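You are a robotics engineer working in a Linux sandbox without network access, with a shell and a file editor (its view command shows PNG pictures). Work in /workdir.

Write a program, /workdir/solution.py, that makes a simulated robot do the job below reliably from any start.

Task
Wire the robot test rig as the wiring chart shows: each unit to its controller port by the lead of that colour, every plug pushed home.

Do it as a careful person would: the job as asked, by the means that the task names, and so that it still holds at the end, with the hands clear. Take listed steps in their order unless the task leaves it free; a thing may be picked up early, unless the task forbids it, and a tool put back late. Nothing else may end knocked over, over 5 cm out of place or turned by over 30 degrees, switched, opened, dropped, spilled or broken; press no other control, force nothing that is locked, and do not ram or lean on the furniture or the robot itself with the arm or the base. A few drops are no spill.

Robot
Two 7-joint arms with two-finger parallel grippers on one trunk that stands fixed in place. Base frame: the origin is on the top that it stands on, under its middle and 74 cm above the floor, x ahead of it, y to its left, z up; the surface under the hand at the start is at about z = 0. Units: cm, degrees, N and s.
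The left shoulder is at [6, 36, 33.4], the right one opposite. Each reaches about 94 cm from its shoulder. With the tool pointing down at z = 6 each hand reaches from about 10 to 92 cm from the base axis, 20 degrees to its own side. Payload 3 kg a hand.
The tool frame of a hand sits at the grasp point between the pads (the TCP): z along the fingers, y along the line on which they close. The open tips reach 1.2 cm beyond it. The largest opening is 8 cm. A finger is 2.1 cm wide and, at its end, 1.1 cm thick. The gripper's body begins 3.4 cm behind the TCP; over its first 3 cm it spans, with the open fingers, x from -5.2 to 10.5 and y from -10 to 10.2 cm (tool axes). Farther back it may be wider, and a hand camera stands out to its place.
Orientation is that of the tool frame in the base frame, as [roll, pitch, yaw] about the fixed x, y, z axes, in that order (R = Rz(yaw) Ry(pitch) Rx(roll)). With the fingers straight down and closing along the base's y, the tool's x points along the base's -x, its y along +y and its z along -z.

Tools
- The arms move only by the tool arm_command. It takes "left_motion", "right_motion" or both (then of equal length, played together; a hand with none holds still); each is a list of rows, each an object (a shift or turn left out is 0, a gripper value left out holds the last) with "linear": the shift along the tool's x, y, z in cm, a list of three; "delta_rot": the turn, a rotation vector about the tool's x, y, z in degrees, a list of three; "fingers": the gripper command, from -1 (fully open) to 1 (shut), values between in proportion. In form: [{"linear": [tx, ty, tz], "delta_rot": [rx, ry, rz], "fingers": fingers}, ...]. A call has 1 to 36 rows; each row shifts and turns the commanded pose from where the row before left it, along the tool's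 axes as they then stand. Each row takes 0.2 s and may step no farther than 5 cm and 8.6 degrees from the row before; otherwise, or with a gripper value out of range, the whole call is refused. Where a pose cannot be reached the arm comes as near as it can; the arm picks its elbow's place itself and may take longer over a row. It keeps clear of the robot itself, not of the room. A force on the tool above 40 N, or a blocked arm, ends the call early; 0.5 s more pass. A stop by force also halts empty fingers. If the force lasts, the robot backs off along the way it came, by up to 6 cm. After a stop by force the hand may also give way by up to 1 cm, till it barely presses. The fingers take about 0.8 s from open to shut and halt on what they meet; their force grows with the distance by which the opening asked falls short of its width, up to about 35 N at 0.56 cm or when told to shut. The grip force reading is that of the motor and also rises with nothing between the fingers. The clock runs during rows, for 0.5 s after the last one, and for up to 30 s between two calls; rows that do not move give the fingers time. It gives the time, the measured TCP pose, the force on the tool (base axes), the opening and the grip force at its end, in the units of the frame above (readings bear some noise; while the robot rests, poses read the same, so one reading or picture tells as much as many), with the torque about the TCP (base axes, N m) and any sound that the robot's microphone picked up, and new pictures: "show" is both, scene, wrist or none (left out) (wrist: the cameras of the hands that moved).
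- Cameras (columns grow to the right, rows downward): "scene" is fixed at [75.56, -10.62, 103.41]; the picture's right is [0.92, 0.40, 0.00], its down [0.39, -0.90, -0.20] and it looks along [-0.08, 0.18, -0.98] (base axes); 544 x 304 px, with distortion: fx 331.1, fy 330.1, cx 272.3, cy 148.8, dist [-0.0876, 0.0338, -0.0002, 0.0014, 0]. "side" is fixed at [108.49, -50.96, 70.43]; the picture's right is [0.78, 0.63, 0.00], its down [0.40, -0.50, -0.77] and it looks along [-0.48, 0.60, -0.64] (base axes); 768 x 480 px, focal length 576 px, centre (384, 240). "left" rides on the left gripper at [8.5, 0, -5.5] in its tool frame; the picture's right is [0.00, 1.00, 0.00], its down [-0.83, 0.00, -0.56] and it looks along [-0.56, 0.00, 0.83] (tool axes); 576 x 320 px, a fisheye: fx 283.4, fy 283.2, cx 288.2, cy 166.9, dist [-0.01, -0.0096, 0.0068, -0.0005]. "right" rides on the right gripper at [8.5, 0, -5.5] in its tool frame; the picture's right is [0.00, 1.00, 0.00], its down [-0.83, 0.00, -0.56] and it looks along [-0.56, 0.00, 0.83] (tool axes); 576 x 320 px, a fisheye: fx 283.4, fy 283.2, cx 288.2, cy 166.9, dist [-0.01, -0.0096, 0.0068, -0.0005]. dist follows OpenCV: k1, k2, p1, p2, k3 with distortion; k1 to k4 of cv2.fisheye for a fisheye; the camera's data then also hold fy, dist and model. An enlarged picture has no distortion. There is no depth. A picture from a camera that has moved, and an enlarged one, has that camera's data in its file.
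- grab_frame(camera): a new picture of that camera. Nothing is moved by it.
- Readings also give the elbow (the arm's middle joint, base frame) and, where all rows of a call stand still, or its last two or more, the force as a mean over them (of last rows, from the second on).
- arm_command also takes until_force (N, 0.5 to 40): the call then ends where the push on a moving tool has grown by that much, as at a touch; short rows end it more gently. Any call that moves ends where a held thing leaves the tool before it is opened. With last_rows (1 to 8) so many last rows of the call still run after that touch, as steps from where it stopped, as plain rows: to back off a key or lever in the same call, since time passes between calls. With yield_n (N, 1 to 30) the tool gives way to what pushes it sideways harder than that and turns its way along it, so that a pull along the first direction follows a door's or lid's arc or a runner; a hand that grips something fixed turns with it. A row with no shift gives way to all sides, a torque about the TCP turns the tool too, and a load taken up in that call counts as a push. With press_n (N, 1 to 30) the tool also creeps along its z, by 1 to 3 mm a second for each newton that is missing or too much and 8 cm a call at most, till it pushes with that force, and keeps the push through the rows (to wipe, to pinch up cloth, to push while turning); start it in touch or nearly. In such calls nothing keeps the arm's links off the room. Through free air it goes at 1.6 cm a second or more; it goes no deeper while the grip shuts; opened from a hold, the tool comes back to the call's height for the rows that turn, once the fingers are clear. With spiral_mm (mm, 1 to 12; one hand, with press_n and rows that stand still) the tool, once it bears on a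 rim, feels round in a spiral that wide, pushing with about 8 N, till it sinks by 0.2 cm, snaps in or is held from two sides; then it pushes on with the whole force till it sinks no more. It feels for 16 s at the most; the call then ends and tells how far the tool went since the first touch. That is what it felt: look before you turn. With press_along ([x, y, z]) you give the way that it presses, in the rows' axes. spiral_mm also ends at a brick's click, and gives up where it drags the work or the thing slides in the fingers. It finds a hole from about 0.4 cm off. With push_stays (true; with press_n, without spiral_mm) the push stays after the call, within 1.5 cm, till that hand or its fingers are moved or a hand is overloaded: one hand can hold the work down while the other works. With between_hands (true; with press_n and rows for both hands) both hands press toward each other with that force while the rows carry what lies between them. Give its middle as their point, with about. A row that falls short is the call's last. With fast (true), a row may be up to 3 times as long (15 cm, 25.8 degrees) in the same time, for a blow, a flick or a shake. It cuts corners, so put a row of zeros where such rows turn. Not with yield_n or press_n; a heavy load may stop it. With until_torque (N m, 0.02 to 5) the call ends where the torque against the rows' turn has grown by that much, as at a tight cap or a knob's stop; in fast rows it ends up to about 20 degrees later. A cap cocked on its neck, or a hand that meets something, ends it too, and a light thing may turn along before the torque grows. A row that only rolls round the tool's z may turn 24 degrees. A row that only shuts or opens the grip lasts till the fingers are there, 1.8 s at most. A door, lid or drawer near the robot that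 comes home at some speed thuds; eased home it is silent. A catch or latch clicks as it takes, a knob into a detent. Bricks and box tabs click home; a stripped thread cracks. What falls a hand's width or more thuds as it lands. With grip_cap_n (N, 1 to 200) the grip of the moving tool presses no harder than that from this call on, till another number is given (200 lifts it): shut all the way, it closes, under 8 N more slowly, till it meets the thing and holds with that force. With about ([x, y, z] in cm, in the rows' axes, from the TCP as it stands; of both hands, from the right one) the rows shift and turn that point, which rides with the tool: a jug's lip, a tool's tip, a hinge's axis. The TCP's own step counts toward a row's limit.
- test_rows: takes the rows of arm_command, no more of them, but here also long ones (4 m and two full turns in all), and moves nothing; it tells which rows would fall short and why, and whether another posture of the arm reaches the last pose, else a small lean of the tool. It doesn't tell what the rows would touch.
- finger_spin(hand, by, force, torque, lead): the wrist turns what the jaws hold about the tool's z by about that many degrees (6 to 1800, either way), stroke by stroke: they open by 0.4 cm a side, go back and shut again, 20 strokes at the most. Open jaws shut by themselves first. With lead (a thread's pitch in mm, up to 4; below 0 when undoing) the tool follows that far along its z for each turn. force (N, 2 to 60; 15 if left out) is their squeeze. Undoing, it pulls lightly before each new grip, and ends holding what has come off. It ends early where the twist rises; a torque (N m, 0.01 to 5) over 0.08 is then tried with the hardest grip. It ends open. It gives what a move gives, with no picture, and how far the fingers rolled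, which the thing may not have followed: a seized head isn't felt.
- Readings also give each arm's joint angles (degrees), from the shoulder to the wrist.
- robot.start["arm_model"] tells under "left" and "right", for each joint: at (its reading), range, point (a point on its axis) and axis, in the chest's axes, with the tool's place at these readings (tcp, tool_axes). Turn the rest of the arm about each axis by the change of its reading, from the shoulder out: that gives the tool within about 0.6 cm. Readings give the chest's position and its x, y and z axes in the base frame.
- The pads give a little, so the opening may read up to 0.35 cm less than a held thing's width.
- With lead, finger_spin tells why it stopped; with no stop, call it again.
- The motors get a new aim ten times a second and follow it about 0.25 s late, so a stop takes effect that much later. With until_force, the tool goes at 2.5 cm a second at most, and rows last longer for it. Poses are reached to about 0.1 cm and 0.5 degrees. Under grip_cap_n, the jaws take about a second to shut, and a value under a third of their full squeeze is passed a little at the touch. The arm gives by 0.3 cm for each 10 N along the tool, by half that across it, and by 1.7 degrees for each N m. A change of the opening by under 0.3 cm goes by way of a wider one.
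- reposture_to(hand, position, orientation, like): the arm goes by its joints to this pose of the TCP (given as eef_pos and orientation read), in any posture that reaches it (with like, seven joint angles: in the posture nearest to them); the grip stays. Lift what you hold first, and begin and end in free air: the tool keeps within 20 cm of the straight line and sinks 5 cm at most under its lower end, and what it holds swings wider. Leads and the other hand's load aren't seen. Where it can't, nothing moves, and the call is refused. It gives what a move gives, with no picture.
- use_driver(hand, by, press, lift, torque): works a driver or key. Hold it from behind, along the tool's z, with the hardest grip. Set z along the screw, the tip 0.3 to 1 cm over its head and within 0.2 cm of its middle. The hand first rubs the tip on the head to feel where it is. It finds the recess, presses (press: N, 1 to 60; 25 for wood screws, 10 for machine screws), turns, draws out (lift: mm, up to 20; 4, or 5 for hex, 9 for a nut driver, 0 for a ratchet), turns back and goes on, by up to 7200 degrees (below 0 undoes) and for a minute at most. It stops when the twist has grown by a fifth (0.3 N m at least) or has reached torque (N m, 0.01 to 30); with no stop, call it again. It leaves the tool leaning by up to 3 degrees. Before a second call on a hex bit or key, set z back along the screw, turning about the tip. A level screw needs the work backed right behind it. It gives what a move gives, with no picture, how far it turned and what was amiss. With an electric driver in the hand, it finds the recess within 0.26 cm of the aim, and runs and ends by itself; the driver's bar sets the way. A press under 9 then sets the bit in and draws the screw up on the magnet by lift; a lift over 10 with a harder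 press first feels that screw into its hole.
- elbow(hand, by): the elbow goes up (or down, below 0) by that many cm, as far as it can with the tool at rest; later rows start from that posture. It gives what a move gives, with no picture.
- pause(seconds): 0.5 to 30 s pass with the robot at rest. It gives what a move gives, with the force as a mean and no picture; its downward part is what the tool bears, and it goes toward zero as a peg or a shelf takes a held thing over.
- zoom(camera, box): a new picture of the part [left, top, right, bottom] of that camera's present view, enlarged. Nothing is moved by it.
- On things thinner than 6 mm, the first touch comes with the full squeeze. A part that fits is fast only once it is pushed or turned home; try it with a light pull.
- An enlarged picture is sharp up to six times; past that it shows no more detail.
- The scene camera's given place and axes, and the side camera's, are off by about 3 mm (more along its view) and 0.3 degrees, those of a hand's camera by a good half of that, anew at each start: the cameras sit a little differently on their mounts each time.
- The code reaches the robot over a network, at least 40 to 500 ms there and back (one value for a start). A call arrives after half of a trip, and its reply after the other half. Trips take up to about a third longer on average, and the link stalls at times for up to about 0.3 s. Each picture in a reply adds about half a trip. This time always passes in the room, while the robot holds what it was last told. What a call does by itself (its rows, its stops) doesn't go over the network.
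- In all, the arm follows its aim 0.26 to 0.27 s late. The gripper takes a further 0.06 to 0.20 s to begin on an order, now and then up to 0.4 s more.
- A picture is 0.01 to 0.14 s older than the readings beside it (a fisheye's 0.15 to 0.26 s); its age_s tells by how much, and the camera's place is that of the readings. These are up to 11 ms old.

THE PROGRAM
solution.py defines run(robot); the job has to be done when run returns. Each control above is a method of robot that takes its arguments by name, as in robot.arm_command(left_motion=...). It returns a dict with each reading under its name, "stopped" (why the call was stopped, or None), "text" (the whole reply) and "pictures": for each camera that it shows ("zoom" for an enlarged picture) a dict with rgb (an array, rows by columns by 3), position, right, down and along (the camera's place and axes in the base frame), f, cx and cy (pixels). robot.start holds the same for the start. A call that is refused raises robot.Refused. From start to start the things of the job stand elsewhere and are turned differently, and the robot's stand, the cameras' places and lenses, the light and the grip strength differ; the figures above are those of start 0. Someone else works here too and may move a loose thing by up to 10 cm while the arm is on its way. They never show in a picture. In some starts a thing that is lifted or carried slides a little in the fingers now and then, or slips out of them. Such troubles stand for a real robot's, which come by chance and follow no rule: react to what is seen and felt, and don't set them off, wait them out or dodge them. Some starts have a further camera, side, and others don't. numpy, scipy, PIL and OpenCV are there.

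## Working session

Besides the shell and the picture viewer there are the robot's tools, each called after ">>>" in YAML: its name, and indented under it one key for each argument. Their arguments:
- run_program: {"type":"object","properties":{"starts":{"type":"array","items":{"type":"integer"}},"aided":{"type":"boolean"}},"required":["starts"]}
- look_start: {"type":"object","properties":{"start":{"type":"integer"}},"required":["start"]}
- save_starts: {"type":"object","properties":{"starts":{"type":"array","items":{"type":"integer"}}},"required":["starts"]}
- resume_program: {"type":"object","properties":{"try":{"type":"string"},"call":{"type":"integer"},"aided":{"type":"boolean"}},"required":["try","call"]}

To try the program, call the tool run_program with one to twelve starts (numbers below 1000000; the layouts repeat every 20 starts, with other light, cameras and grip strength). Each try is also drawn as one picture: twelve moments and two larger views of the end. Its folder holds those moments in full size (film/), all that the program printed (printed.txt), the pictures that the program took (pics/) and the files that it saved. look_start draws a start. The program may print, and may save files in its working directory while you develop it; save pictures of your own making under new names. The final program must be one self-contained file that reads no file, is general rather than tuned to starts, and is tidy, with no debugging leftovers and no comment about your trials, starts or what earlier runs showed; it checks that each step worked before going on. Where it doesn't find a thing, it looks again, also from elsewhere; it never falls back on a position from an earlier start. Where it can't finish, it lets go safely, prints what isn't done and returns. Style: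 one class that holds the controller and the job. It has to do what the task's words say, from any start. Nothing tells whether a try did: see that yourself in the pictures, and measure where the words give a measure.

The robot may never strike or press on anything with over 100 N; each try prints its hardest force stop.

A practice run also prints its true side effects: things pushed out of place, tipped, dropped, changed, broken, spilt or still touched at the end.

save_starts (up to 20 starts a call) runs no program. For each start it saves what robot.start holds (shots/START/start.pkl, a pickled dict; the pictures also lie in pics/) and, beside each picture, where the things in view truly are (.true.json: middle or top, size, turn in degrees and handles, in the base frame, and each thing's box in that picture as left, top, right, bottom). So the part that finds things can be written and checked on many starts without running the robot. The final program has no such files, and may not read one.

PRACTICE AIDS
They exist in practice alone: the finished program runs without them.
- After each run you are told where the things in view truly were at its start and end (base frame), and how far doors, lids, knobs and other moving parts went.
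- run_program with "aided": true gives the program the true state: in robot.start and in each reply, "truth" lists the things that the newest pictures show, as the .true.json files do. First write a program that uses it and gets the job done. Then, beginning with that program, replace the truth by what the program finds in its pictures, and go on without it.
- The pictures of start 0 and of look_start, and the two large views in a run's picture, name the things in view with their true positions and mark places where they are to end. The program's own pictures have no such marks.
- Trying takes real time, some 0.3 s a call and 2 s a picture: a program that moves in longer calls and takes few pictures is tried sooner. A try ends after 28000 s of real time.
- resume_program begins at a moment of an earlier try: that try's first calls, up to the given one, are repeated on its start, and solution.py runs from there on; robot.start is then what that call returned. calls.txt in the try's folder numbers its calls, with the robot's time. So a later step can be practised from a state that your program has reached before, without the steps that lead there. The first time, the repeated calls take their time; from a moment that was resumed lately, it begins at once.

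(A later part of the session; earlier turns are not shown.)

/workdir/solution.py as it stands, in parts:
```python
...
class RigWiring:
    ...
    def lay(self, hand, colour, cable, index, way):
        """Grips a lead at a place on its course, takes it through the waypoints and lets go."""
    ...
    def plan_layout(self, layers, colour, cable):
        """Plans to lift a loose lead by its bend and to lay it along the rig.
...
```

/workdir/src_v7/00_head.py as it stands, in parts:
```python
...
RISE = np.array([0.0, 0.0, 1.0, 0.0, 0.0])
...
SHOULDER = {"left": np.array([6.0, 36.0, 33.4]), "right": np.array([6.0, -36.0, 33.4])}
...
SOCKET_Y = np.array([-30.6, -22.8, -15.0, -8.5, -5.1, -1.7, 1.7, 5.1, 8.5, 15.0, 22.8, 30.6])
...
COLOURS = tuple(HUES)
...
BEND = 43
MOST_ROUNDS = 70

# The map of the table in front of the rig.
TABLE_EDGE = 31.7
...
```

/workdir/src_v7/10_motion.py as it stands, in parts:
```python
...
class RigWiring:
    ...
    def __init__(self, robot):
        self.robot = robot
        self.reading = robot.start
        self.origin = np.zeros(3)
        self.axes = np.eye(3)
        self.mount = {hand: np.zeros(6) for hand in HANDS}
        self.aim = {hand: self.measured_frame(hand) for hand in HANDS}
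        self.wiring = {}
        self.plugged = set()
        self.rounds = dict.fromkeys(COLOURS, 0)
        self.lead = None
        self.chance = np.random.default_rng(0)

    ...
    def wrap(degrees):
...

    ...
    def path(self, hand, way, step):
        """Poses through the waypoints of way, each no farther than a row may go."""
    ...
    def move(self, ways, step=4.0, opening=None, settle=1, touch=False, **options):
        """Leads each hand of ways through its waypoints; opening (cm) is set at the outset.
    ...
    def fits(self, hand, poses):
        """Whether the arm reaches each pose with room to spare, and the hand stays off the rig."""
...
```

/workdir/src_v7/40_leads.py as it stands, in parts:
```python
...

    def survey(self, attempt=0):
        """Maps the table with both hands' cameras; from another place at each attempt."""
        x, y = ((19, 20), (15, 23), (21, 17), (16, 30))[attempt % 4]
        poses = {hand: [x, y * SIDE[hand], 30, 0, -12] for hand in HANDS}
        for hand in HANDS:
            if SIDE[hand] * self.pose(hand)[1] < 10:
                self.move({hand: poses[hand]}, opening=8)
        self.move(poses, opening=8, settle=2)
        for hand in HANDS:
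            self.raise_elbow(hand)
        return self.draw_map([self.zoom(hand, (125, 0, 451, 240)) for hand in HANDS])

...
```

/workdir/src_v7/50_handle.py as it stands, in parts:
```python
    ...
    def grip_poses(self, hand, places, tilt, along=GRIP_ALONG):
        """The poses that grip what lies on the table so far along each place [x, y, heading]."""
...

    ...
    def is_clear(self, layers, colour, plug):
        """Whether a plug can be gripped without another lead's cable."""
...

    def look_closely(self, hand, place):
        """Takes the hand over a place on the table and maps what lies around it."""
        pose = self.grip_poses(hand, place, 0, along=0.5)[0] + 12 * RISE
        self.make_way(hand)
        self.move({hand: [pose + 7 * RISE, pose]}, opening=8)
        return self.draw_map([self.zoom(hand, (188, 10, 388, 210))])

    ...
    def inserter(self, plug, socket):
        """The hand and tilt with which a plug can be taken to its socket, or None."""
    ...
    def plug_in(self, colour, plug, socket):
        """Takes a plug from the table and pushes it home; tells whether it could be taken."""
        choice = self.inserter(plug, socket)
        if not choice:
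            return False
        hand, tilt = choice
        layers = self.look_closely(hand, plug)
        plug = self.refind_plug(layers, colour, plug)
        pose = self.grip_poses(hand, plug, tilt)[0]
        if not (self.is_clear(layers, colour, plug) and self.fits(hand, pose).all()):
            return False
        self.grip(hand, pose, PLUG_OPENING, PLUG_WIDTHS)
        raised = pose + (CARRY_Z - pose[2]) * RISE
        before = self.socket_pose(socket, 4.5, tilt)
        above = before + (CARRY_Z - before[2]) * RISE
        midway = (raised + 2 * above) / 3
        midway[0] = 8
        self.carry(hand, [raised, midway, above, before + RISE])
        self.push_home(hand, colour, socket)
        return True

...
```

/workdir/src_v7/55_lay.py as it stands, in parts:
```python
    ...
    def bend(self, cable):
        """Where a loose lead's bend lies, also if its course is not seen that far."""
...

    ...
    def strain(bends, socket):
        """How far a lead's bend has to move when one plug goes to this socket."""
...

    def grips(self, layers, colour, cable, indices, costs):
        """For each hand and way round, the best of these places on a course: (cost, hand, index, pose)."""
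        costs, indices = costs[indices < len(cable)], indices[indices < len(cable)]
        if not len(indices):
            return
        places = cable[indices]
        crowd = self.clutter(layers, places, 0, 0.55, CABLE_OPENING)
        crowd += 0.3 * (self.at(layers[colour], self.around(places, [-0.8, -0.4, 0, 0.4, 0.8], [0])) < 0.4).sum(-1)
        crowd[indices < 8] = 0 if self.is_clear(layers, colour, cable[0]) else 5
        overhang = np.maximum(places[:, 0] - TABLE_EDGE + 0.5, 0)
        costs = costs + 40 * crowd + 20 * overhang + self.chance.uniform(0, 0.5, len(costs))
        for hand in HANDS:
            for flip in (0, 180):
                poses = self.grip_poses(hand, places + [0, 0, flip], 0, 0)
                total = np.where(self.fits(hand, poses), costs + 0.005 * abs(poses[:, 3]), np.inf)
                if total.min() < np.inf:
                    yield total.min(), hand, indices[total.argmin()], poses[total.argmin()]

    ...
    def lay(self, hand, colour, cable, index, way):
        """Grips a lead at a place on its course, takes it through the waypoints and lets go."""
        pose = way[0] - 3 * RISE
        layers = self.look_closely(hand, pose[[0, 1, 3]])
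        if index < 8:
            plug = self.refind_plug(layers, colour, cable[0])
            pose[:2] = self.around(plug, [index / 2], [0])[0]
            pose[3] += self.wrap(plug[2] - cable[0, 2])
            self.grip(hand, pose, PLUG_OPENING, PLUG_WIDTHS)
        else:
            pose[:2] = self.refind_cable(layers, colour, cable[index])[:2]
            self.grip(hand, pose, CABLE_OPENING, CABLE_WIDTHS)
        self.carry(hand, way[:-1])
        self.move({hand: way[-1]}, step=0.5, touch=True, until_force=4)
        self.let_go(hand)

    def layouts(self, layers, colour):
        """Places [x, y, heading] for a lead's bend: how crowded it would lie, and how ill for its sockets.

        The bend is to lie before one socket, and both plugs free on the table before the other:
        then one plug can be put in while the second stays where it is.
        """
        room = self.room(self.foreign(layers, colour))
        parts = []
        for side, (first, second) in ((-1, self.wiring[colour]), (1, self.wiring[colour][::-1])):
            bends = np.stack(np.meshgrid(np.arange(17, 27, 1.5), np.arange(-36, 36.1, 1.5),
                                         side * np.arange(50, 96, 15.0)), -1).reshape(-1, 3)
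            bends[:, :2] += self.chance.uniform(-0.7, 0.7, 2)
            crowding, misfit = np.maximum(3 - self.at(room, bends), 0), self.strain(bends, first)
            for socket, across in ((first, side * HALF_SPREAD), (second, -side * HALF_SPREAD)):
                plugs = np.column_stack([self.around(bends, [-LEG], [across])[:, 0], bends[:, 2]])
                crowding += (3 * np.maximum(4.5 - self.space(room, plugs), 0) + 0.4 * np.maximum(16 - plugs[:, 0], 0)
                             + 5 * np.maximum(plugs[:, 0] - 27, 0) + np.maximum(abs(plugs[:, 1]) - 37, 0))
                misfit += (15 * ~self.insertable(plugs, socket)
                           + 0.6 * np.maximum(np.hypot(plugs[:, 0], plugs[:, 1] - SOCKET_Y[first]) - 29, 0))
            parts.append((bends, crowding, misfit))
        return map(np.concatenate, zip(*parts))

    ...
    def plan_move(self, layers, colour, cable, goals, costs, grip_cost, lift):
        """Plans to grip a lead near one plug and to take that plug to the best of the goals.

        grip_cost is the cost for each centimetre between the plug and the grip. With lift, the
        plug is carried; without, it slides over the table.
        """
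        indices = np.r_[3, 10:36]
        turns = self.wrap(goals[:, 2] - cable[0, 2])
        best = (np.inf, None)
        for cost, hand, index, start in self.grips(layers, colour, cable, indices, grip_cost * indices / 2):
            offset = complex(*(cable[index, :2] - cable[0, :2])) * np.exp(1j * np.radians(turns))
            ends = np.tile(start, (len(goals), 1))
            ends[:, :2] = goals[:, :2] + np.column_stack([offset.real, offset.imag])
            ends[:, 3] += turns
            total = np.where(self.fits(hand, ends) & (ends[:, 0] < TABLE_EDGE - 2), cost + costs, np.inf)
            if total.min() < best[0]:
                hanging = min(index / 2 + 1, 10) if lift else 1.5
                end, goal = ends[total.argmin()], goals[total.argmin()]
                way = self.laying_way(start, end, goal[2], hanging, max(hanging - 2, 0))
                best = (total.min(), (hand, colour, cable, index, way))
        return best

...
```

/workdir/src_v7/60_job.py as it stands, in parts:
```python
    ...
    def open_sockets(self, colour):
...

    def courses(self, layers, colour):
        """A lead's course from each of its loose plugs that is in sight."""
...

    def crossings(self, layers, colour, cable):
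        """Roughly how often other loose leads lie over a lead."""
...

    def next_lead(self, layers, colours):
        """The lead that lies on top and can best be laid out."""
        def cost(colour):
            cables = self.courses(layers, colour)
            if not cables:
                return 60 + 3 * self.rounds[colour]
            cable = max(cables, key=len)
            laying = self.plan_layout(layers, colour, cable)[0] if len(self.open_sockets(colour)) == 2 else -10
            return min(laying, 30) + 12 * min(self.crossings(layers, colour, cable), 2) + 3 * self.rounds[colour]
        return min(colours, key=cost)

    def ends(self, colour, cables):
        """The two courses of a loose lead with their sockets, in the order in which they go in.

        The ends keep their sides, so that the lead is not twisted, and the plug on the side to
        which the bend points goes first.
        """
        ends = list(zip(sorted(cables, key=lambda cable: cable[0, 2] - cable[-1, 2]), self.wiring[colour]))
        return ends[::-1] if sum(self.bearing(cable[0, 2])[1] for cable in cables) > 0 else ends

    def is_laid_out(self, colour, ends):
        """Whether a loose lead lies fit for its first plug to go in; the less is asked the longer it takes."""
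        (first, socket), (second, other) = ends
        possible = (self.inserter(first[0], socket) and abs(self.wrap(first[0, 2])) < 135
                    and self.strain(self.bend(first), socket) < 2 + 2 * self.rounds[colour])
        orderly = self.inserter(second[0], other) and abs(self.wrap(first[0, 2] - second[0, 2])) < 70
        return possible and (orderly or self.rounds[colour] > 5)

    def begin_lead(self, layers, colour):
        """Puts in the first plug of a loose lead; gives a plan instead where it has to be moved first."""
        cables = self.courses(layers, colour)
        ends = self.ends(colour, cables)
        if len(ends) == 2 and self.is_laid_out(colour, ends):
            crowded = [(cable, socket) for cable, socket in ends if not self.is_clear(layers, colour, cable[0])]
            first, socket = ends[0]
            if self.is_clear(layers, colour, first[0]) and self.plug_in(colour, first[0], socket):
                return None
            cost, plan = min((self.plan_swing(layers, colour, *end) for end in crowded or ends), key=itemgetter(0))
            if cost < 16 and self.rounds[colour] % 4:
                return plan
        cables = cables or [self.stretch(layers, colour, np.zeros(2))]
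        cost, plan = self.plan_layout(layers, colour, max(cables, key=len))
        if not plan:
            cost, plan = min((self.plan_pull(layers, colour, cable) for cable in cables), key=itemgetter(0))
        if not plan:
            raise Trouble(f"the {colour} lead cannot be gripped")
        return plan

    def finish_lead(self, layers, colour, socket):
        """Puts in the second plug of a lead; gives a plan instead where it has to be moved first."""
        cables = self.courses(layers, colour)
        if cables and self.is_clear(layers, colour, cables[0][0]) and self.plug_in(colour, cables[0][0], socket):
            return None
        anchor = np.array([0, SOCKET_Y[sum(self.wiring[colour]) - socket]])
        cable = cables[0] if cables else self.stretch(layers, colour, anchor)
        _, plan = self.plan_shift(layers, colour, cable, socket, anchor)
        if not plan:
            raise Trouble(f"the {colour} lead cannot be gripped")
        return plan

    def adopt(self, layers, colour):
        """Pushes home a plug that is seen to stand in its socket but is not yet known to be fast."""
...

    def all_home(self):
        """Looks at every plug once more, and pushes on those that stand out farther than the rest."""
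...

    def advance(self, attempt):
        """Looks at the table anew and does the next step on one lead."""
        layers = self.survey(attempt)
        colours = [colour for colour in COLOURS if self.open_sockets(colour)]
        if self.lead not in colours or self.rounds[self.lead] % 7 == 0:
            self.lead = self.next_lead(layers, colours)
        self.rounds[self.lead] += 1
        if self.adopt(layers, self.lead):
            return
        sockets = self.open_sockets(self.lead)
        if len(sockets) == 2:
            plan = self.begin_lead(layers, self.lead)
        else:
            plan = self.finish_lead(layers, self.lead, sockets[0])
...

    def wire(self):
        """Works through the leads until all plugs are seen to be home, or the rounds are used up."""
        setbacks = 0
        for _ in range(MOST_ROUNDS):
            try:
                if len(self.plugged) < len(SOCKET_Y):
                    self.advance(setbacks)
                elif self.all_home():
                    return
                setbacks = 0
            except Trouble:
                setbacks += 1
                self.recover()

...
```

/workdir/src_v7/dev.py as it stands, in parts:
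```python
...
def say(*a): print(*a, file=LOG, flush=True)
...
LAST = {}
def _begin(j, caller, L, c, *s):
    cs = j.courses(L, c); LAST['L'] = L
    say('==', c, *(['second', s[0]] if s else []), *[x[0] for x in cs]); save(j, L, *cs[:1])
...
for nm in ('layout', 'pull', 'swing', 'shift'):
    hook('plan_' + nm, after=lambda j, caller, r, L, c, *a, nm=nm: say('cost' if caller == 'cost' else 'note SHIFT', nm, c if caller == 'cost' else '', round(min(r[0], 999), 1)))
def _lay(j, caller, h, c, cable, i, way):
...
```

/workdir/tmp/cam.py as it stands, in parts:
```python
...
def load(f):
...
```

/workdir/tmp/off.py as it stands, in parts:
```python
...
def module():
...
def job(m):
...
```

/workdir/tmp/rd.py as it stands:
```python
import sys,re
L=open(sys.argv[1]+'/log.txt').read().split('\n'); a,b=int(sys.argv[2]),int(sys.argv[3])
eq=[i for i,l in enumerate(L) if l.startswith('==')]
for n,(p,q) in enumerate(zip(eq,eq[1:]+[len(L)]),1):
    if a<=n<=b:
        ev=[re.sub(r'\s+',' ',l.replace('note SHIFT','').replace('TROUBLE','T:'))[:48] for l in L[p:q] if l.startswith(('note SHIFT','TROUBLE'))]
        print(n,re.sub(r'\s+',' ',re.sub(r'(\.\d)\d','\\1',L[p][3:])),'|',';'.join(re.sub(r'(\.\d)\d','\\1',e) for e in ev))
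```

View /workdir/tmp/m.jpg

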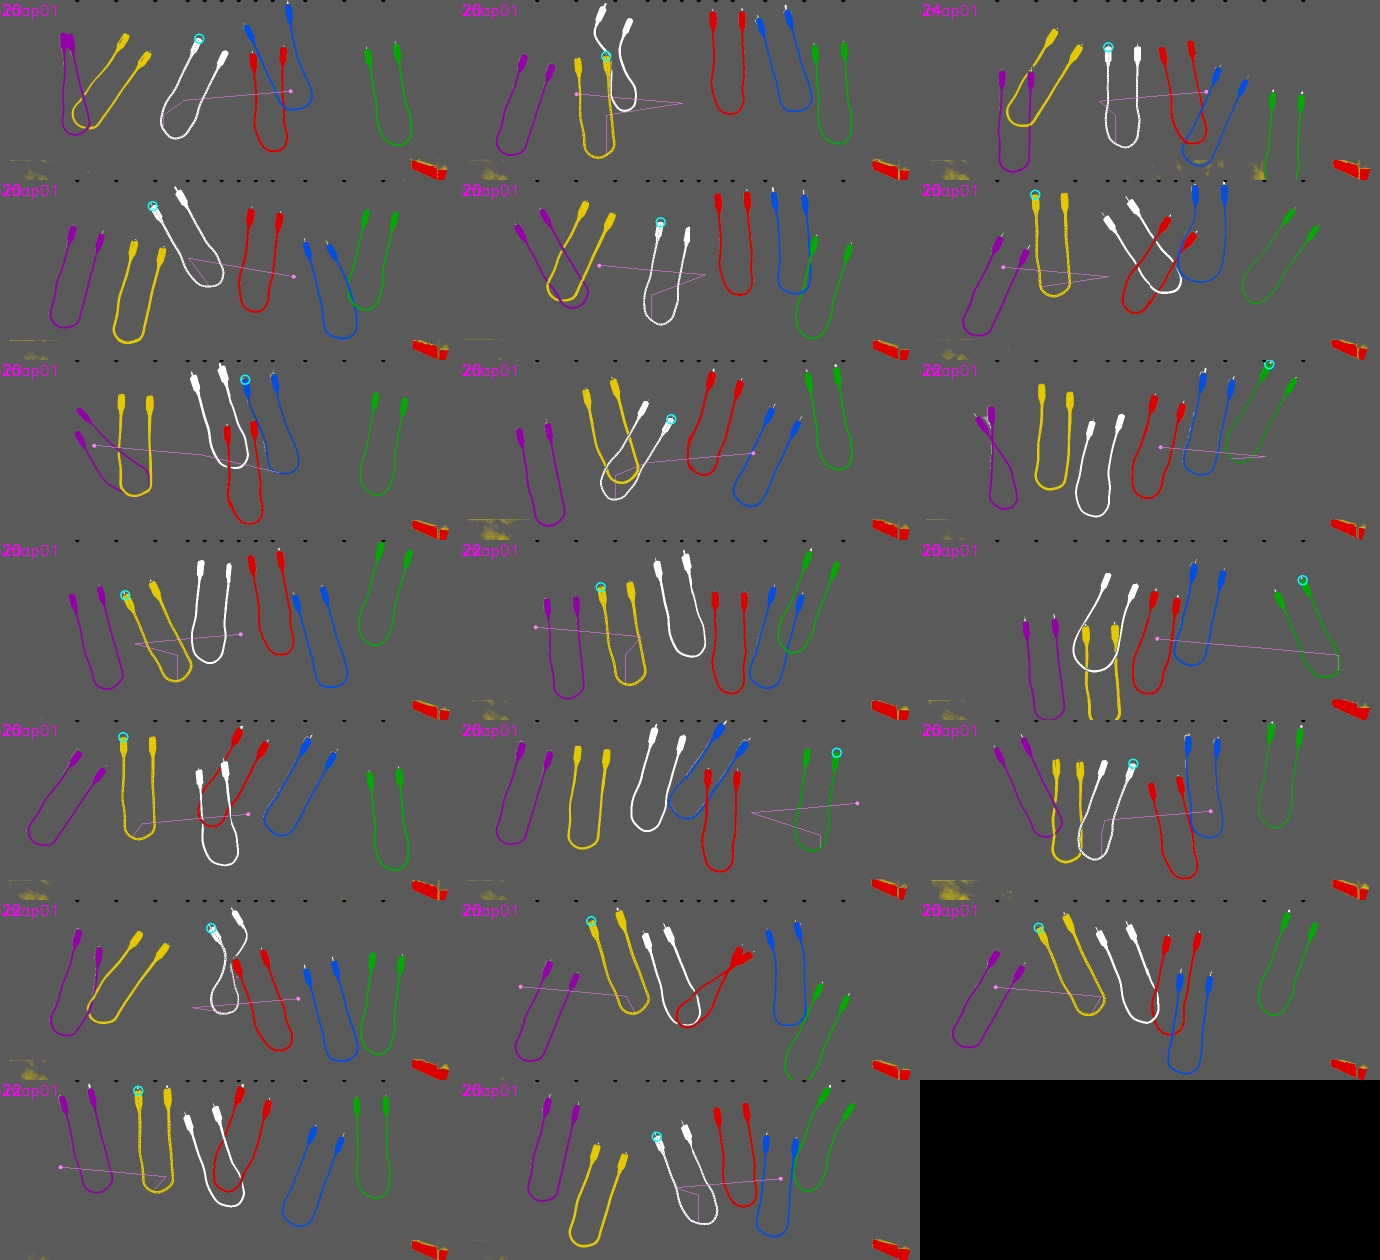

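```bash
cd /workdir && for r in runs/016_* runs/024_*; do n=$(grep -c '^==' $r/log.txt); echo "$r rounds $n: $(python3 tmp/rd.py $r 1 70 | grep 'T:' | sed -E 's/^([0-9]+) ([a-z]).*T: (.*)/\1\2:\3/' | sed -E 's/stopped in row [0-9]+ \((left|right) hand\): //; s/the force on th.*/force/; s/the //g' | cut -c1-28 | head -12 | tr '\n' ';')"; done
```

```text
runs/016_start141 rounds 20: 
runs/016_start143 rounds 20: 11p:held thing ;
runs/016_start144 rounds 20: 1w:seat adopt white 9 None F;2w:seat adopt white 9 None F;
runs/016_start146 rounds 35: 14p:cable is no longer there;17p:fingers came down on som;18p:grip missed;19p:grip missed;
runs/016_start147 rounds 18: 6b:seat adopt green 10 None ;
runs/016_start149 rounds 26: 
runs/016_start150 rounds 23: 1y:arm fell short;7r:arm fell short;10r:seat adopt green 10 None;
runs/016_start151 rounds 22: 
runs/016_start152 rounds 19: 
runs/016_start153 rounds 20: 6y:seat adopt white 4 None F;13p:seat adopt blue 7 None F;
runs/016_start155 rounds 20: 12b:plug did not go in;20p:seat all_home blue 2 0.1;
runs/016_start158 rounds 23: 
runs/024_start241 rounds 26: 24p:held thing ;
runs/024_start242 rounds 21: 
runs/024_start243 rounds 19: 
runs/024_start244 rounds 21: 1w:seat adopt white 9 None F;2w:seat adopt white 9 None F;13g:seat adopt yellow 1 None;
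runs/024_start246 rounds 70: 19w:force;
runs/024_start247 rounds 20: 9b:seat adopt green 10 None ;
runs/024_start250 rounds 19: 
runs/024_start251 rounds 70: 17y:arm fell short;18y:arm fell short;19y:arm fell short;20y:arm fell short;21y:arm fell short;22y:arm fell short;23y:arm fell short;24y:arm fell short;25y:arm fell short;26y:arm fell short;31y:arm fell short;32y:arm fell short;
runs/024_start252 rounds 19: 
runs/024_start253 rounds 23: 6y:seat adopt white 4 None F;16p:seat adopt blue 7 None F;
runs/024_start255 rounds 21: 21p:seat all_home white 4 0.;
runs/024_start256 rounds 22: 
```

```bash
cd /workdir && python3 - <<'E'
import re
def sub(f,a,b):
    s=open(f).read(); assert s.count(a)==1,(f,a,s.count(a)); open(f,'w').write(s.replace(a,b))
sub('src/00_head.py','MOST_ROUNDS = 70\n','''
# The job goes in rounds of one look and one step. After PATIENCE rounds, less is asked of a lead.
PATIENCE = 5
MOST_ROUNDS = 70
''')
sub('src/00_head.py','''        self.lead = None
''','''        self.laid = {colour: [] for colour in COLOURS}
        self.lead = None
        self.setbacks = 0
''')
sub('src/50_handle.py','''        """Takes the hand over a place on the table and maps what lies around it."""
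        pose = self.grip_poses(hand, place, 0, along=0.5)[0] + 12 * RISE
''','''        """Takes the hand over a place on the table, or as near as it reaches, and maps what lies there."""
        pose = self.grip_poses(hand, place, 0, along=0.5)[0] + 12 * RISE
        inward = ((SHOULDER[hand] - self.origin) @ self.axes)[:2] - pose[:2]
        for _ in range(4):
            if not self.fits(hand, pose + 7 * RISE).all():
                pose[:2] += inward / np.linalg.norm(inward)
''')
sub('src/50_handle.py','''        """Takes a plug from the table and pushes it home; tells whether it could be taken."""
        choice = self.inserter(plug, socket)
        if not choice:
''','''        """Takes a plug from the table and pushes it home; tells whether it could be taken.

        After two setbacks in a row the plug is passed over, so that it gets laid elsewhere first.
        """
        choice = self.inserter(plug, socket)
        if not choice or self.setbacks % 3 == 2:
''')
sub('src/55_lay.py','''    def grips(self, layers''','''    def staleness(self, colour, places):
        """A cost for places near those where a lead has been put down before."""
        return sum(np.maximum(5 - np.linalg.norm(places[:, :2] - place, axis=1), 0) for place in self.laid[colour])

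    def grips(self, layers''')
sub('src/55_lay.py','''        self.move({hand: way[-1]}, step=0.5, touch=True, until_force=4)
''','''        self.move({hand: way[-1]}, step=0.5, touch=True, until_force=4)
        self.laid[colour].append(way[-1, :2])
''')
sub('src/55_lay.py','''            parts.append((bends, crowding, misfit))''','''            parts.append((bends, crowding + self.staleness(colour, bends), misfit))''')
sub('src/55_lay.py','''            total = np.where(self.fits(hand, ends) & (ends[:, 0] < TABLE_EDGE - 2), cost + costs, np.inf)
''','''            possible = self.fits(hand, ends) & (ends[:, 0] < TABLE_EDGE - 2)
            total = np.where(possible, cost + costs + self.staleness(colour, ends), np.inf)
''')
sub('src/60_job.py','''    def next_lead(self, layers, colours):
        """The lead that lies on top and can best be laid out."""
''','''    def hangs_over(self, layers, colour):
        """Whether a loose lead runs off the table's edge from its only plug in sight."""
        cables = self.courses(layers, colour) if len(self.open_sockets(colour)) == 2 else []
        return len(cables) == 1 and cables[0][-1, 0] > TABLE_EDGE - 1

    def next_lead(self, layers, colours):
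        """The lead that can best be laid out; one that lies under another would throw that about."""
''')
sub('src/60_job.py','''            return min(laying, 30) + 12 * min(self.crossings(layers, colour, cable), 2) + 3 * self.rounds[colour]
''','''            crossings = self.crossings(layers, colour, cable)
            return min(laying, 25) + 25 * (crossings > 0.3) + 5 * min(crossings, 2) + 3 * self.rounds[colour]
''')
sub('src/60_job.py','''                return 60 + 3 * self.rounds[colour]''','''                return 65 + 3 * self.rounds[colour]''')
sub('src/60_job.py','''        """Whether a loose lead lies fit for its first plug to go in; the less is asked the longer it takes."""
        (first, socket), (second, other) = ends
        possible = (self.inserter(first[0], socket) and abs(self.wrap(first[0, 2])) < 135
                    and self.strain(self.bend(first), socket) < 2 + 2 * self.rounds[colour])
        orderly = self.inserter(second[0], other) and abs(self.wrap(first[0, 2] - second[0, 2])) < 70
        return possible and (orderly or self.rounds[colour] > 5)
''','''        """Whether a loose lead lies fit for its first plug to go in; the less is asked the longer it takes."""
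        (first, socket), (second, other) = ends
        possible = (self.inserter(first[0], socket) and abs(self.wrap(first[0, 2])) < 135
                    and self.strain(self.bend(first), socket) < 2 + 2 * self.rounds[colour])
        orderly = self.inserter(second[0], other) and abs(self.wrap(first[0, 2] - second[0, 2])) < 70
        return possible and (orderly or self.rounds[colour] > PATIENCE)
''')
sub('src/60_job.py','''        if len(ends) == 2 and self.is_laid_out(colour, ends):
            crowded = [(cable, socket) for cable, socket in ends if not self.is_clear(layers, colour, cable[0])]
            first, socket = ends[0]
            if self.is_clear(layers, colour, first[0]) and self.plug_in(colour, first[0], socket):
                return None
            cost, plan''','''        laid_out = len(ends) == 2 and self.is_laid_out(colour, ends)
        ready = ends[:1] if laid_out else []
        if self.rounds[colour] > PATIENCE + 1:
            # A kinked lead never comes to lie as planned, so either plug may go first.
            ready = ends if laid_out else sorted(ends, key=lambda end: abs(self.wrap(end[0][0, 2])))
        for cable, socket in ready:
            if self.is_clear(layers, colour, cable[0]) and self.plug_in(colour, cable[0], socket):
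                return None
        if laid_out:
            crowded = [(cable, socket) for cable, socket in ends if not self.is_clear(layers, colour, cable[0])]
            cost, plan''')
sub('src/60_job.py','''    def advance(self, attempt):
        """Looks at the table anew and does the next step on one lead."""
        layers = self.survey(attempt)
        colours = [colour for colour in COLOURS if self.open_sockets(colour)]
        if self.lead not in colours or self.rounds[self.lead] % 7 == 0:
''','''    def advance(self):
        """Looks at the table anew and does the next step on one lead."""
        layers = self.survey()
        colours = [colour for colour in COLOURS if self.open_sockets(colour)]
        hanging = [colour for colour in colours if self.hangs_over(layers, colour)]
        if hanging and self.setbacks < 3:
            self.lead = hanging[0]
        elif self.lead not in colours or self.rounds[self.lead] % 7 == 0:
''')
sub('src/60_job.py','''        setbacks = 0
        for _ in range(MOST_ROUNDS):
            try:
                if len(self.plugged) < len(SOCKET_Y):
                    self.advance(setbacks)
                elif self.all_home():
                    return
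                setbacks = 0
            except Trouble:
                setbacks += 1
''','''        for _ in range(MOST_ROUNDS):
            try:
                if len(self.plugged) < len(SOCKET_Y):
                    self.advance()
                elif self.all_home():
                    return
                self.setbacks = 0
            except Trouble:
                self.setbacks += 1
''')
sub('src/40_leads.py','''    def survey(self, attempt=0):
        """Maps the table with both hands' cameras; from another place at each attempt."""
        x, y = ((19, 20), (15, 23), (21, 17), (16, 30))[attempt % 4]''','''    def survey(self):
        """Maps the table with both hands' cameras; from another place after each setback."""
        x, y = ((19, 20), (15, 23), (21, 17), (16, 30))[self.setbacks % 4]''')
E
./build.sh
cat > tmp/rr.py <<'E'
# replay decisions offline: python3 tmp/rr.py run n:colour:rounds ...
import sys; sys.path.insert(0,'tmp')
from off import *
m=module(); np.set_printoptions(precision=1,suppress=True)
run=sys.argv[1]
for a in sys.argv[2:]:
    n,c,k=a.split(':')
    D=pickle.load(open(f'runs/{run}/map{int(n):02d}.pkl','rb'))
    j=job(m); j.origin,j.axes,j.wiring,j.plugged=D['origin'],D['axes'],D['wiring'],D['plugged']
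    L={k_:v.astype(np.float32)/255 for k_,v in D['layers'].items()}
    cols=[x for x in m.COLOURS if j.open_sockets(x)]
    t=time.time(); hang=[x for x in cols if j.hangs_over(L,x)]; t=time.time()-t
    if c=='?':
        print(a,'hang',hang,round(t,1),'next',j.next_lead(L,cols)); continue
    j.rounds[c]=int(k)
    def plug_in(colour,plug,socket):
        ch=j.inserter(plug,socket); print('   plug_in',plug,socket,ch); return bool(ch)
    j.plug_in=plug_in
    s=j.open_sockets(c)
    p=j.begin_lead(L,c) if len(s)==2 else j.finish_lead(L,c,s[0])
    print(a,'hang',hang,None if p is None else (p[0],p[3]/2,p[4][-1]))
E
python3 tmp/rr.py 024_start246 '1:?:0' '7:?:0' '19:?:0' '21:?:0' '22:?:0' '24:?:0' 29:red:7 30:red:7 31:red:7 32:red:7 33:red:7 34:red:7 38:red:7
```

```text
1229 solution.pyTraceback (most recent call last):
  File "<stdin>", line 9, in <module>
  File "<stdin>", line 3, in sub
AssertionError: ('src/00_head.py', '        self.lead = None\n', 0)
Traceback (most recent call last):
  File "/workdir/tmp/rr.py", line 12, in <module>
    t=time.time(); hang=[x for x in cols if j.hangs_over(L,x)]; t=time.time()-t
                                            ^^^^^^^^^^^^
AttributeError: 'RigWiring' object has no attribute 'hangs_over'
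```

```bash
cd /workdir && python3 - <<'E'
import re
def sub(f,a,b):
    s=open(f).read(); assert s.count(a)==1,(f,a,s.count(a)); open(f,'w').write(s.replace(a,b))
sub('src/10_motion.py','''        self.lead = None
''','''        self.laid = {colour: [] for colour in COLOURS}
        self.lead = None
        self.setbacks = 0
''')
sub('src/50_handle.py','''        """Takes the hand over a place on the table and maps what lies around it."""
        pose = self.grip_poses(hand, place, 0, along=0.5)[0] + 12 * RISE
''','''        """Takes the hand over a place on the table, or as near as it reaches, and maps what lies there."""
        pose = self.grip_poses(hand, place, 0, along=0.5)[0] + 12 * RISE
        inward = ((SHOULDER[hand] - self.origin) @ self.axes)[:2] - pose[:2]
        for _ in range(4):
            if not self.fits(hand, pose + 7 * RISE).all():
                pose[:2] += inward / np.linalg.norm(inward)
''')
sub('src/50_handle.py','''        """Takes a plug from the table and pushes it home; tells whether it could be taken."""
        choice = self.inserter(plug, socket)
        if not choice:
''','''        """Takes a plug from the table and pushes it home; tells whether it could be taken.

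        After two setbacks in a row the plug is passed over, so that it gets laid elsewhere first.
        """
        choice = self.inserter(plug, socket)
        if not choice or self.setbacks % 3 == 2:
''')
sub('src/55_lay.py','''    def grips(self, layers''','''    def staleness(self, colour, places):
        """A cost for places near those where a lead has been put down before."""
        return sum(np.maximum(5 - np.linalg.norm(places[:, :2] - place, axis=1), 0) for place in self.laid[colour])

    def grips(self, layers''')
sub('src/55_lay.py','''        self.move({hand: way[-1]}, step=0.5, touch=True, until_force=4)
''','''        self.move({hand: way[-1]}, step=0.5, touch=True, until_force=4)
        self.laid[colour].append(way[-1, :2])
''')
sub('src/55_lay.py','''            parts.append((bends, crowding, misfit))''','''            parts.append((bends, crowding + self.staleness(colour, bends), misfit))''')
sub('src/55_lay.py','''            total = np.where(self.fits(hand, ends) & (ends[:, 0] < TABLE_EDGE - 2), cost + costs, np.inf)
''','''            possible = self.fits(hand, ends) & (ends[:, 0] < TABLE_EDGE - 2)
            total = np.where(possible, cost + costs + self.staleness(colour, ends), np.inf)
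''')
sub('src/60_job.py','''    def next_lead(self, layers, colours):
        """The lead that lies on top and can best be laid out."""
''','''    def hangs_over(self, layers, colour):
        """Whether a loose lead runs off the table's edge from its only plug in sight."""
        cables = self.courses(layers, colour) if len(self.open_sockets(colour)) == 2 else []
        return len(cables) == 1 and cables[0][-1, 0] > TABLE_EDGE - 1

    def next_lead(self, layers, colours):
        """The lead that can best be laid out; one that lies under another would throw that about."""
''')
sub('src/60_job.py','''            return min(laying, 30) + 12 * min(self.crossings(layers, colour, cable), 2) + 3 * self.rounds[colour]
''','''            crossings = self.crossings(layers, colour, cable)
            return min(laying, 25) + 25 * (crossings > 0.3) + 5 * min(crossings, 2) + 3 * self.rounds[colour]
''')
sub('src/60_job.py','''                return 60 + 3 * self.rounds[colour]''','''                return 65 + 3 * self.rounds[colour]''')
sub('src/60_job.py','''(orderly or self.rounds[colour] > 5)
''','''(orderly or self.rounds[colour] > PATIENCE)
''')
sub('src/60_job.py','''        if len(ends) == 2 and self.is_laid_out(colour, ends):
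            crowded = [(cable, socket) for cable, socket in ends if not self.is_clear(layers, colour, cable[0])]
            first, socket = ends[0]
            if self.is_clear(layers, colour, first[0]) and self.plug_in(colour, first[0], socket):
                return None
            cost, plan''','''        laid_out = len(ends) == 2 and self.is_laid_out(colour, ends)
        ready = ends[:1] if laid_out else []
        if self.rounds[colour] > PATIENCE:
            # A kinked lead never comes to lie as planned, so either plug may go first.
            ready = ends if laid_out else sorted(ends, key=lambda end: abs(self.wrap(end[0][0, 2])))
        for cable, socket in ready:
            if self.is_clear(layers, colour, cable[0]) and self.plug_in(colour, cable[0], socket):
                return None
        if laid_out:
            crowded = [(cable, socket) for cable, socket in ends if not self.is_clear(layers, colour, cable[0])]
            cost, plan''')
sub('src/60_job.py','''    def advance(self, attempt):
        """Looks at the table anew and does the next step on one lead."""
        layers = self.survey(attempt)
        colours = [colour for colour in COLOURS if self.open_sockets(colour)]
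        if self.lead not in colours or self.rounds[self.lead] % 7 == 0:
''','''    def advance(self):
        """Looks at the table anew and does the next step on one lead."""
        layers = self.survey()
        colours = [colour for colour in COLOURS if self.open_sockets(colour)]
        hanging = [colour for colour in colours if self.hangs_over(layers, colour)]
        if hanging and self.setbacks < 3:
            self.lead = hanging[0]
        elif self.lead not in colours or self.rounds[self.lead] % 7 == 0:
''')
sub('src/60_job.py','''        setbacks = 0
        for _ in range(MOST_ROUNDS):
            try:
                if len(self.plugged) < len(SOCKET_Y):
                    self.advance(setbacks)
                elif self.all_home():
                    return
                setbacks = 0
            except Trouble:
                setbacks += 1
''','''        for _ in range(MOST_ROUNDS):
            try:
                if len(self.plugged) < len(SOCKET_Y):
                    self.advance()
                elif self.all_home():
                    return
                self.setbacks = 0
            except Trouble:
                self.setbacks += 1
''')
sub('src/40_leads.py','''    def survey(self, attempt=0):
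        """Maps the table with both hands' cameras; from another place at each attempt."""
        x, y = ((19, 20), (15, 23), (21, 17), (16, 30))[attempt % 4]''','''    def survey(self):
        """Maps the table with both hands' cameras; from another place after each setback."""
        x, y = ((19, 20), (15, 23), (21, 17), (16, 30))[self.setbacks % 4]''')
E
./build.sh
python3 tmp/rr.py 024_start246 '1:?:0' '7:?:0' '19:?:0' '21:?:0' '22:?:0' '24:?:0' 29:red:7 30:red:7 31:red:7 32:red:7 33:red:7 34:red:7 38:red:7
```

```text
1257 solution.py
1:?:0 hang [] 4.5 next green
7:?:0 hang [] 2.7 next red
19:?:0 hang [] 2.0 next red
21:?:0 hang ['red'] 1.1 next white
22:?:0 hang ['red'] 1.5 next white
24:?:0 hang ['red'] 1.3 next white
   plug_in [  23.4  -19.5 -147.9] 0 ('right', 17)
29:red:7 hang [] None
   plug_in [ 21.2  -9.8 -75.7] 3 ('right', 17)
30:red:7 hang [] None
   plug_in [ 28.1 -18.4 -97.8] 3 ('right', 17)
31:red:7 hang [] None
   plug_in [ 21.6  -9.  -82.9] 3 ('right', 17)
32:red:7 hang [] None
   plug_in [ 27.  -16.8 -96.4] 3 ('right', 17)
33:red:7 hang [] None
   plug_in [ 21.3  -9.1 -83.9] 3 ('right', 17)
34:red:7 hang [] None
   plug_in [ 21.7  -9.3 -86.1] 3 ('right', 17)
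38:red:7 hang [] None
```

```bash
cd /workdir && python3 - <<'E'
def sub(f,a,b):
    s=open(f).read(); assert s.count(a)==1,(f,a,s.count(a)); open(f,'w').write(s.replace(a,b))
f='src/60_job.py'
s=open(f).read()
a=s.index('    def hangs_over'); b=s.index('    def ends(')
s=s[:a]+'''    def hangs_over(self, colour, cables):
        """Whether a loose lead runs off the table's edge from its only plug in sight."""
        return len(self.open_sockets(colour)) == 2 and len(cables) == 1 and cables[0][-1, 0] > TABLE_EDGE - 1

    def lead_cost(self, layers, colour, cables):
        """How ill a lead lies for being taken next; lifted from under another, it would throw that about."""
        if not cables:
            return 65 + 3 * self.rounds[colour]
        cable = max(cables, key=len)
        laying = self.plan_layout(layers, colour, cable)[0] if len(self.open_sockets(colour)) == 2 else -10
        crossings = self.crossings(layers, colour, cable)
        return min(laying, 25) + 25 * (crossings > 0.3) + 5 * min(crossings, 2) + 3 * self.rounds[colour]

'''+s[b:]
a=s.index('    def advance'); b=s.index('    def wire(')
s=s[:a]+'''    def advance(self):
        """Looks at the table anew and does the next step on one lead."""
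        layers = self.survey()
        courses = {colour: self.courses(layers, colour) for colour in COLOURS if self.open_sockets(colour)}
        hanging = [colour for colour in courses if self.hangs_over(colour, courses[colour])]
        if hanging and self.setbacks < 3:
            self.lead = hanging[0]
        elif self.lead not in courses or self.rounds[self.lead] % 7 == 0:
            self.lead = min(courses, key=lambda colour: self.lead_cost(layers, colour, courses[colour]))
        self.rounds[self.lead] += 1
        if self.adopt(layers, self.lead):
            return
        sockets = self.open_sockets(self.lead)
        if len(sockets) == 2:
            plan = self.begin_lead(layers, self.lead, courses[self.lead])
        else:
            plan = self.finish_lead(layers, self.lead, courses[self.lead], sockets[0])
        if plan:
            self.lay(*plan)

'''+s[b:]
open(f,'w').write(s)
sub(f,'''    def begin_lead(self, layers, colour):
        """Puts in the first plug of a loose lead; gives a plan instead where it has to be moved first."""
        cables = self.courses(layers, colour)
''','''    def begin_lead(self, layers, colour, cables):
        """Puts in the first plug of a loose lead; gives a plan instead where it has to be moved first."""
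''')
sub(f,'''    def finish_lead(self, layers, colour, socket):
        """Puts in the second plug of a lead; gives a plan instead where it has to be moved first."""
        cables = self.courses(layers, colour)
''','''    def finish_lead(self, layers, colour, cables, socket):
        """Puts in the second plug of a lead; gives a plan instead where it has to be moved first."""
''')
sub('src/dev.py','''def _begin(j, caller, L, c, *s):
    cs = j.courses(L, c); LAST['L'] = L''','''def _begin(j, caller, L, c, cs, *s):
    LAST['L'] = L''')
sub('src/dev.py',"say('cost' if caller == 'cost' else 'note SHIFT', nm, c if caller == 'cost' else ''","say('cost' if caller == 'lead_cost' else 'note SHIFT', nm, c if caller == 'lead_cost' else ''")
f='tmp/rr.py'
sub(f,"if j.hangs_over(L,x)]","if j.hangs_over(x,j.courses(L,x))]")
sub(f,"j.next_lead(L,cols)","{x:round(j.lead_cost(L,x,j.courses(L,x))) for x in cols}")
sub(f,"j.begin_lead(L,c) if len(s)==2 else j.finish_lead(L,c,s[0])","j.begin_lead(L,c,j.courses(L,c)) if len(s)==2 else j.finish_lead(L,c,j.courses(L,c),s[0])")
E
./build.sh; python3 tmp/rr.py 024_start246 '7:?:0' '21:?:0' 21:red:1 22:red:1 29:red:3 12:yellow:3; python3 tmp/rr.py 024_start251 17:yellow:3; awk 'length>120' solution.py; ./build.sh dev.py x2.py; cat src/x2.py
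```

```text
1251 solution.py
7:?:0 hang [] 4.6 next {'red': 25, 'yellow': 39, 'purple': 60, 'white': 47}
21:?:0 hang ['red'] 1.2 next {'red': 58, 'white': 5}
21:red:1 hang ['red'] ('right', np.float64(16.0), array([19. , -8.9,  2.2, -5.2,  0. ]))
22:red:1 hang ['red'] ('right', np.float64(21.0), array([ 21.7, -36.3,   2.2, -14.6,   0. ]))
29:red:3 hang [] ('right', np.float64(22.5), array([ 20.2, -28.8,   2.2,  -7.6,   0. ]))
12:yellow:3 hang [] ('right', np.float64(8.5), array([ 13.5, -22.6,   2.2, -87.9,   0. ]))
   plug_in [ 27.  -20.2 103.7] 1 ('left', 17)
17:yellow:3 hang [] None
1346 solution.py

def run(robot):
    spy, j = make(robot)
    try:
        j.run()
    except Exception:
        say(traceback.format_exc()); print(traceback.format_exc()[-300:])
    print('plugged', len(j.plugged), 'maps', NSAVE[0])
```

>>> run_program:
  starts: [246,251,262,263,264,265,272,273,274,275,277,278]

```text
start 246: the simulator could not run this start; take another

start 251: the simulator could not run this start; take another

start 262: the simulator could not run this start; take another

start 263: the simulator could not run this start; take another

start 264: the simulator could not run this start; take another

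start 265: the simulator could not run this start; take another

start 272: the simulator could not run this start; take another

start 273: the simulator could not run this start; take another

start 274: the simulator could not run this start; take another

start 275: the simulator could not run this start; take another

start 277: the simulator could not run this start; take another

start 278: the simulator could not run this start; take another
```

```bash
cd /workdir; ls -t runs | head -5; ls runs/025* 2>/dev/null | head; df -h /workdir /tmp | cat; free -g; du -sh runs shots tmp; (cd /tmp && python3 -c "
import sys; sys.path.insert(0,'/workdir'); import solution; print('import ok', solution.run)")
```

```text
025_start274
025_start277
025_start275
025_start263
025_start251
runs/025_start246:
log.txt
map01.pkl
map01.png
map02.pkl
map02.png
map03.pkl
map03.png
map04.pkl
map04.png
Filesystem      Size  Used Avail Use% Mounted on
/dev/vda        252G  8.2G   73G  11% /
/dev/vda        252G  8.2G   73G  11% /
               total        used        free      shared  buff/cache   available
Mem:               3           0           3           0           0           3
Swap:              0           0           0
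6.8G	runs
78M	shots
6.1M	tmp
import ok <function run at 0x7fbacaf9dbc0>
```

```bash
cd /workdir && for r in runs/025_*; do echo "$r $(ls $r | wc -l) files; rounds $(grep -c '^==' $r/log.txt); $(stat -c %y $r/log.txt | cut -c12-19); $(tail -1 $r/log.txt | cut -c1-110)"; done; ls -la --time-style=full-iso runs/025_start246 | head -8; ls -l --time-style=full-iso solution.py; grep -l Traceback runs/025_*/log.txt; ps aux --sort=-%cpu | head -5
```

```text
runs/025_start246 31 files; rounds 13; 22:05:27; #250 t=776 r7 [ 2.48 14.93 10.9   0.09 16.6 ] err[0.95 0.01 7.17] F[-0.3, 0.2, 0.1] w2.35 {'until_force': 5} 
runs/025_start251 31 files; rounds 13; 22:05:10; #252 t=764 r13 [ 16.72 -12.43   3.23  12.53   0.  ] err[-14.09  -0.03   1.95] F[0.4, -0.5, 0.1] w0.25 {'until_
runs/025_start262 31 files; rounds 13; 22:05:25; #257 t=824 l33 [ 25.26  35.83   3.38 153.9    0.2 ] err[5.11 0.09 2.09] F[-0.5, 0.1, 0.0] w0.31 {'until_force'
runs/025_start263 31 files; rounds 13; 22:05:26; #250 t=775 l19 [ 6.26  8.44  4.62  0.21 16.8 ] err[-18.14  -4.4    3.1 ] F[0.3, -0.8, 0.3] w1.13 {'until_force
runs/025_start264 31 files; rounds 13; 22:05:16; #277 t=785 l20 [ 6.24  1.76  4.68  0.17 17.2 ] err[-17.75 -16.27   3.09] F[0.1, -0.8, -0.5] w1.11 {'until_forc
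runs/025_start265 31 files; rounds 13; 22:05:11; #256 t=809 l20 [ 6.38  8.53  4.79  0.24 17.  ] err[-20.09 -10.38   3.24] F[-0.7, 0.7, -0.3] w1.14 {'until_forc
runs/025_start272 31 files; rounds 13; 22:05:28; #255 t=773 l12 [ 18.93  19.96  29.98  -0.21 -11.9 ] err[-0.24  0.13 -0.33] F[0.4, -0.2, 0.3] w8.0 r12 [ 18.89 
runs/025_start273 29 files; rounds 12; 22:05:07; #256 t=775 l13 [ 19.14  20.06  30.     0.28 -12.1 ] err[0.42 0.4  0.02] F[-0.8, 0.6, 0.0] w7.99 r13 [ 19.02 -1
runs/025_start274 31 files; rounds 13; 22:05:07; #257 t=768 r7 [ 22.58 -26.33  13.09  -4.6   -0.1 ] err[  3.56  -6.32 -16.86] F[-1.0, 0.5, -0.1] w8.0  
runs/025_start275 31 files; rounds 13; 22:03:40; #260 t=767 r2 [ 30.52   9.13   1.39 -95.79   0.  ] err[ 0.02 -0.07  0.16] F[0.2, -0.5, 0.6] w0.3  
runs/025_start277 33 files; rounds 14; 22:05:13; #246 t=778 l7 [17.49 31.12 13.22 15.12  0.  ] err[ -1.57  11.11 -16.77] F[0.8, -0.2, -0.4] w7.98  
runs/025_start278 31 files; rounds 13; 22:03:21; #247 t=779 l2 [19.88 -7.59  1.33 14.55 -0.2 ] err[ 0.08  0.02 -0.08] F[-0.8, -0.3, 0.1] w0.29  
total 32424
drwxr-xr-x   4 agent agent    4096 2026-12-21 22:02:41.464931434 +0000 .
drwxr-xr-x 130 agent agent    4096 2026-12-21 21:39:25.992872947 +0000 ..
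drwxr-xr-x   2 agent agent   20480 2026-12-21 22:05:27.188938380 +0000 .link
-rw-r--r--   1 agent agent   29695 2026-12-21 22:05:27.184938380 +0000 log.txt
-rw-r--r--   1 agent agent 2496936 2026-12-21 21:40:49.326361642 +0000 map01.pkl
-rw-r--r--   1 agent agent   40091 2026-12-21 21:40:49.316876439 +0000 map01.png
-rw-r--r--   1 agent agent 2496936 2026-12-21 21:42:57.329487203 +0000 map02.pkl
-rw-r--r-- 1 agent agent 72463 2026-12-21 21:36:30.848865606 +0000 solution.py
USER       PID %CPU %MEM    VSZ   RSS TTY      STAT START   TIME COMMAND
agent     4375  6.6  0.0   5588  2876 ?        S    22:06   0:00 bash /dev/fd/3
root      3484  1.0  0.0      0     0 ?        I    21:29   0:22 [kdamond.0]
root         1  0.6  0.3  67712 13480 ?        S<Ll 16:21   2:21 /process_api --firecracker-init --addr 0.0.0.0:2024 --max-ws-buffer-size 32768 --block-local-connections --log-vsock-port 5002 --control-vsock-port 5001 --listen-vsock-port 2024 --tcp-readiness-only --auth-required
```

```bash
cd /workdir && for r in runs/025_*; do echo "${r: -3}: $(python3 tmp/rd.py $r 1 70 | sed -E 's/^([0-9]+) ([a-z])[a-z]+ (second)?.*\| */\2\3:/; s/second/2/; s/(left|right) [0-9.]+ \[[^]]*\]//; s/ -?[0-9.]+;//g; s/stopped in row [0-9]+ \((left|right) hand\): //; s/ +/ /g' | cut -c1-44 | tr '\n' ' ')"; done; nproc
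```

```text
246: g:layout  g: g2: b:layout  b: b2: r:layout pull pull  r:layout  r: r2: w:layout  w: w2: 
251: g:layout  g: g2: w:layout  w: w2: r:layout  r: r2: b:layout  b: b2: y:layout pull pull  
262: w:layout  w: w2: y:layout  y: y2: g:layout pull pull  g: g2: p:layout pull pull  p:layout  p:layout  p:swing layout  
263: w:layout  w: w2: y:layout  y: y2: r:layout  r: r2: p:layout  p:layout  p: p2: 
264: w:layout ;T: seat adopt white 9 None False w:T: seat adopt white 9 None False w2: r:layout  r:layout  r: r2: b:layout  b: b2: g:layout  g: g2: 
265: y:layout  y: y2: g:layout  g: g2: b:layout  b: b2: p:layout  p:layout  p: p2: 
272: y:layout  y: y2: g:layout  g: g2: b:layout  b:swing layout  b:layout  b:swing layout pull pull  b:swing layout  b: b2: 
273: g:layout  g: g2: y:layout  y: y2:T: seat adopt white 4 None False w:layout  w:layout  w:swing layout  w:swing layout  w: w2: 
274: w:layout  w: w2: b:layout  b: b2:T: seat adopt green 10 None False g:layout  g: g2: r:layout  r:layout  r:layout  r:swing layout  
275: w:layout  w: w2: b:layout  b: b2: g:layout  g: g2: y:layout  y: y2: r:layout  
277: g:layout  g: g2: y:layout  y: y2: p:layout  p:layout  p: p2: b:layout pull pull  b:layout  b:layout  b:layout  
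278: y:layout  y: y2: b:layout  b:layout  b:swing layout  b: b2: g:layout  g: g2: p:layout  p:layout  
2
```

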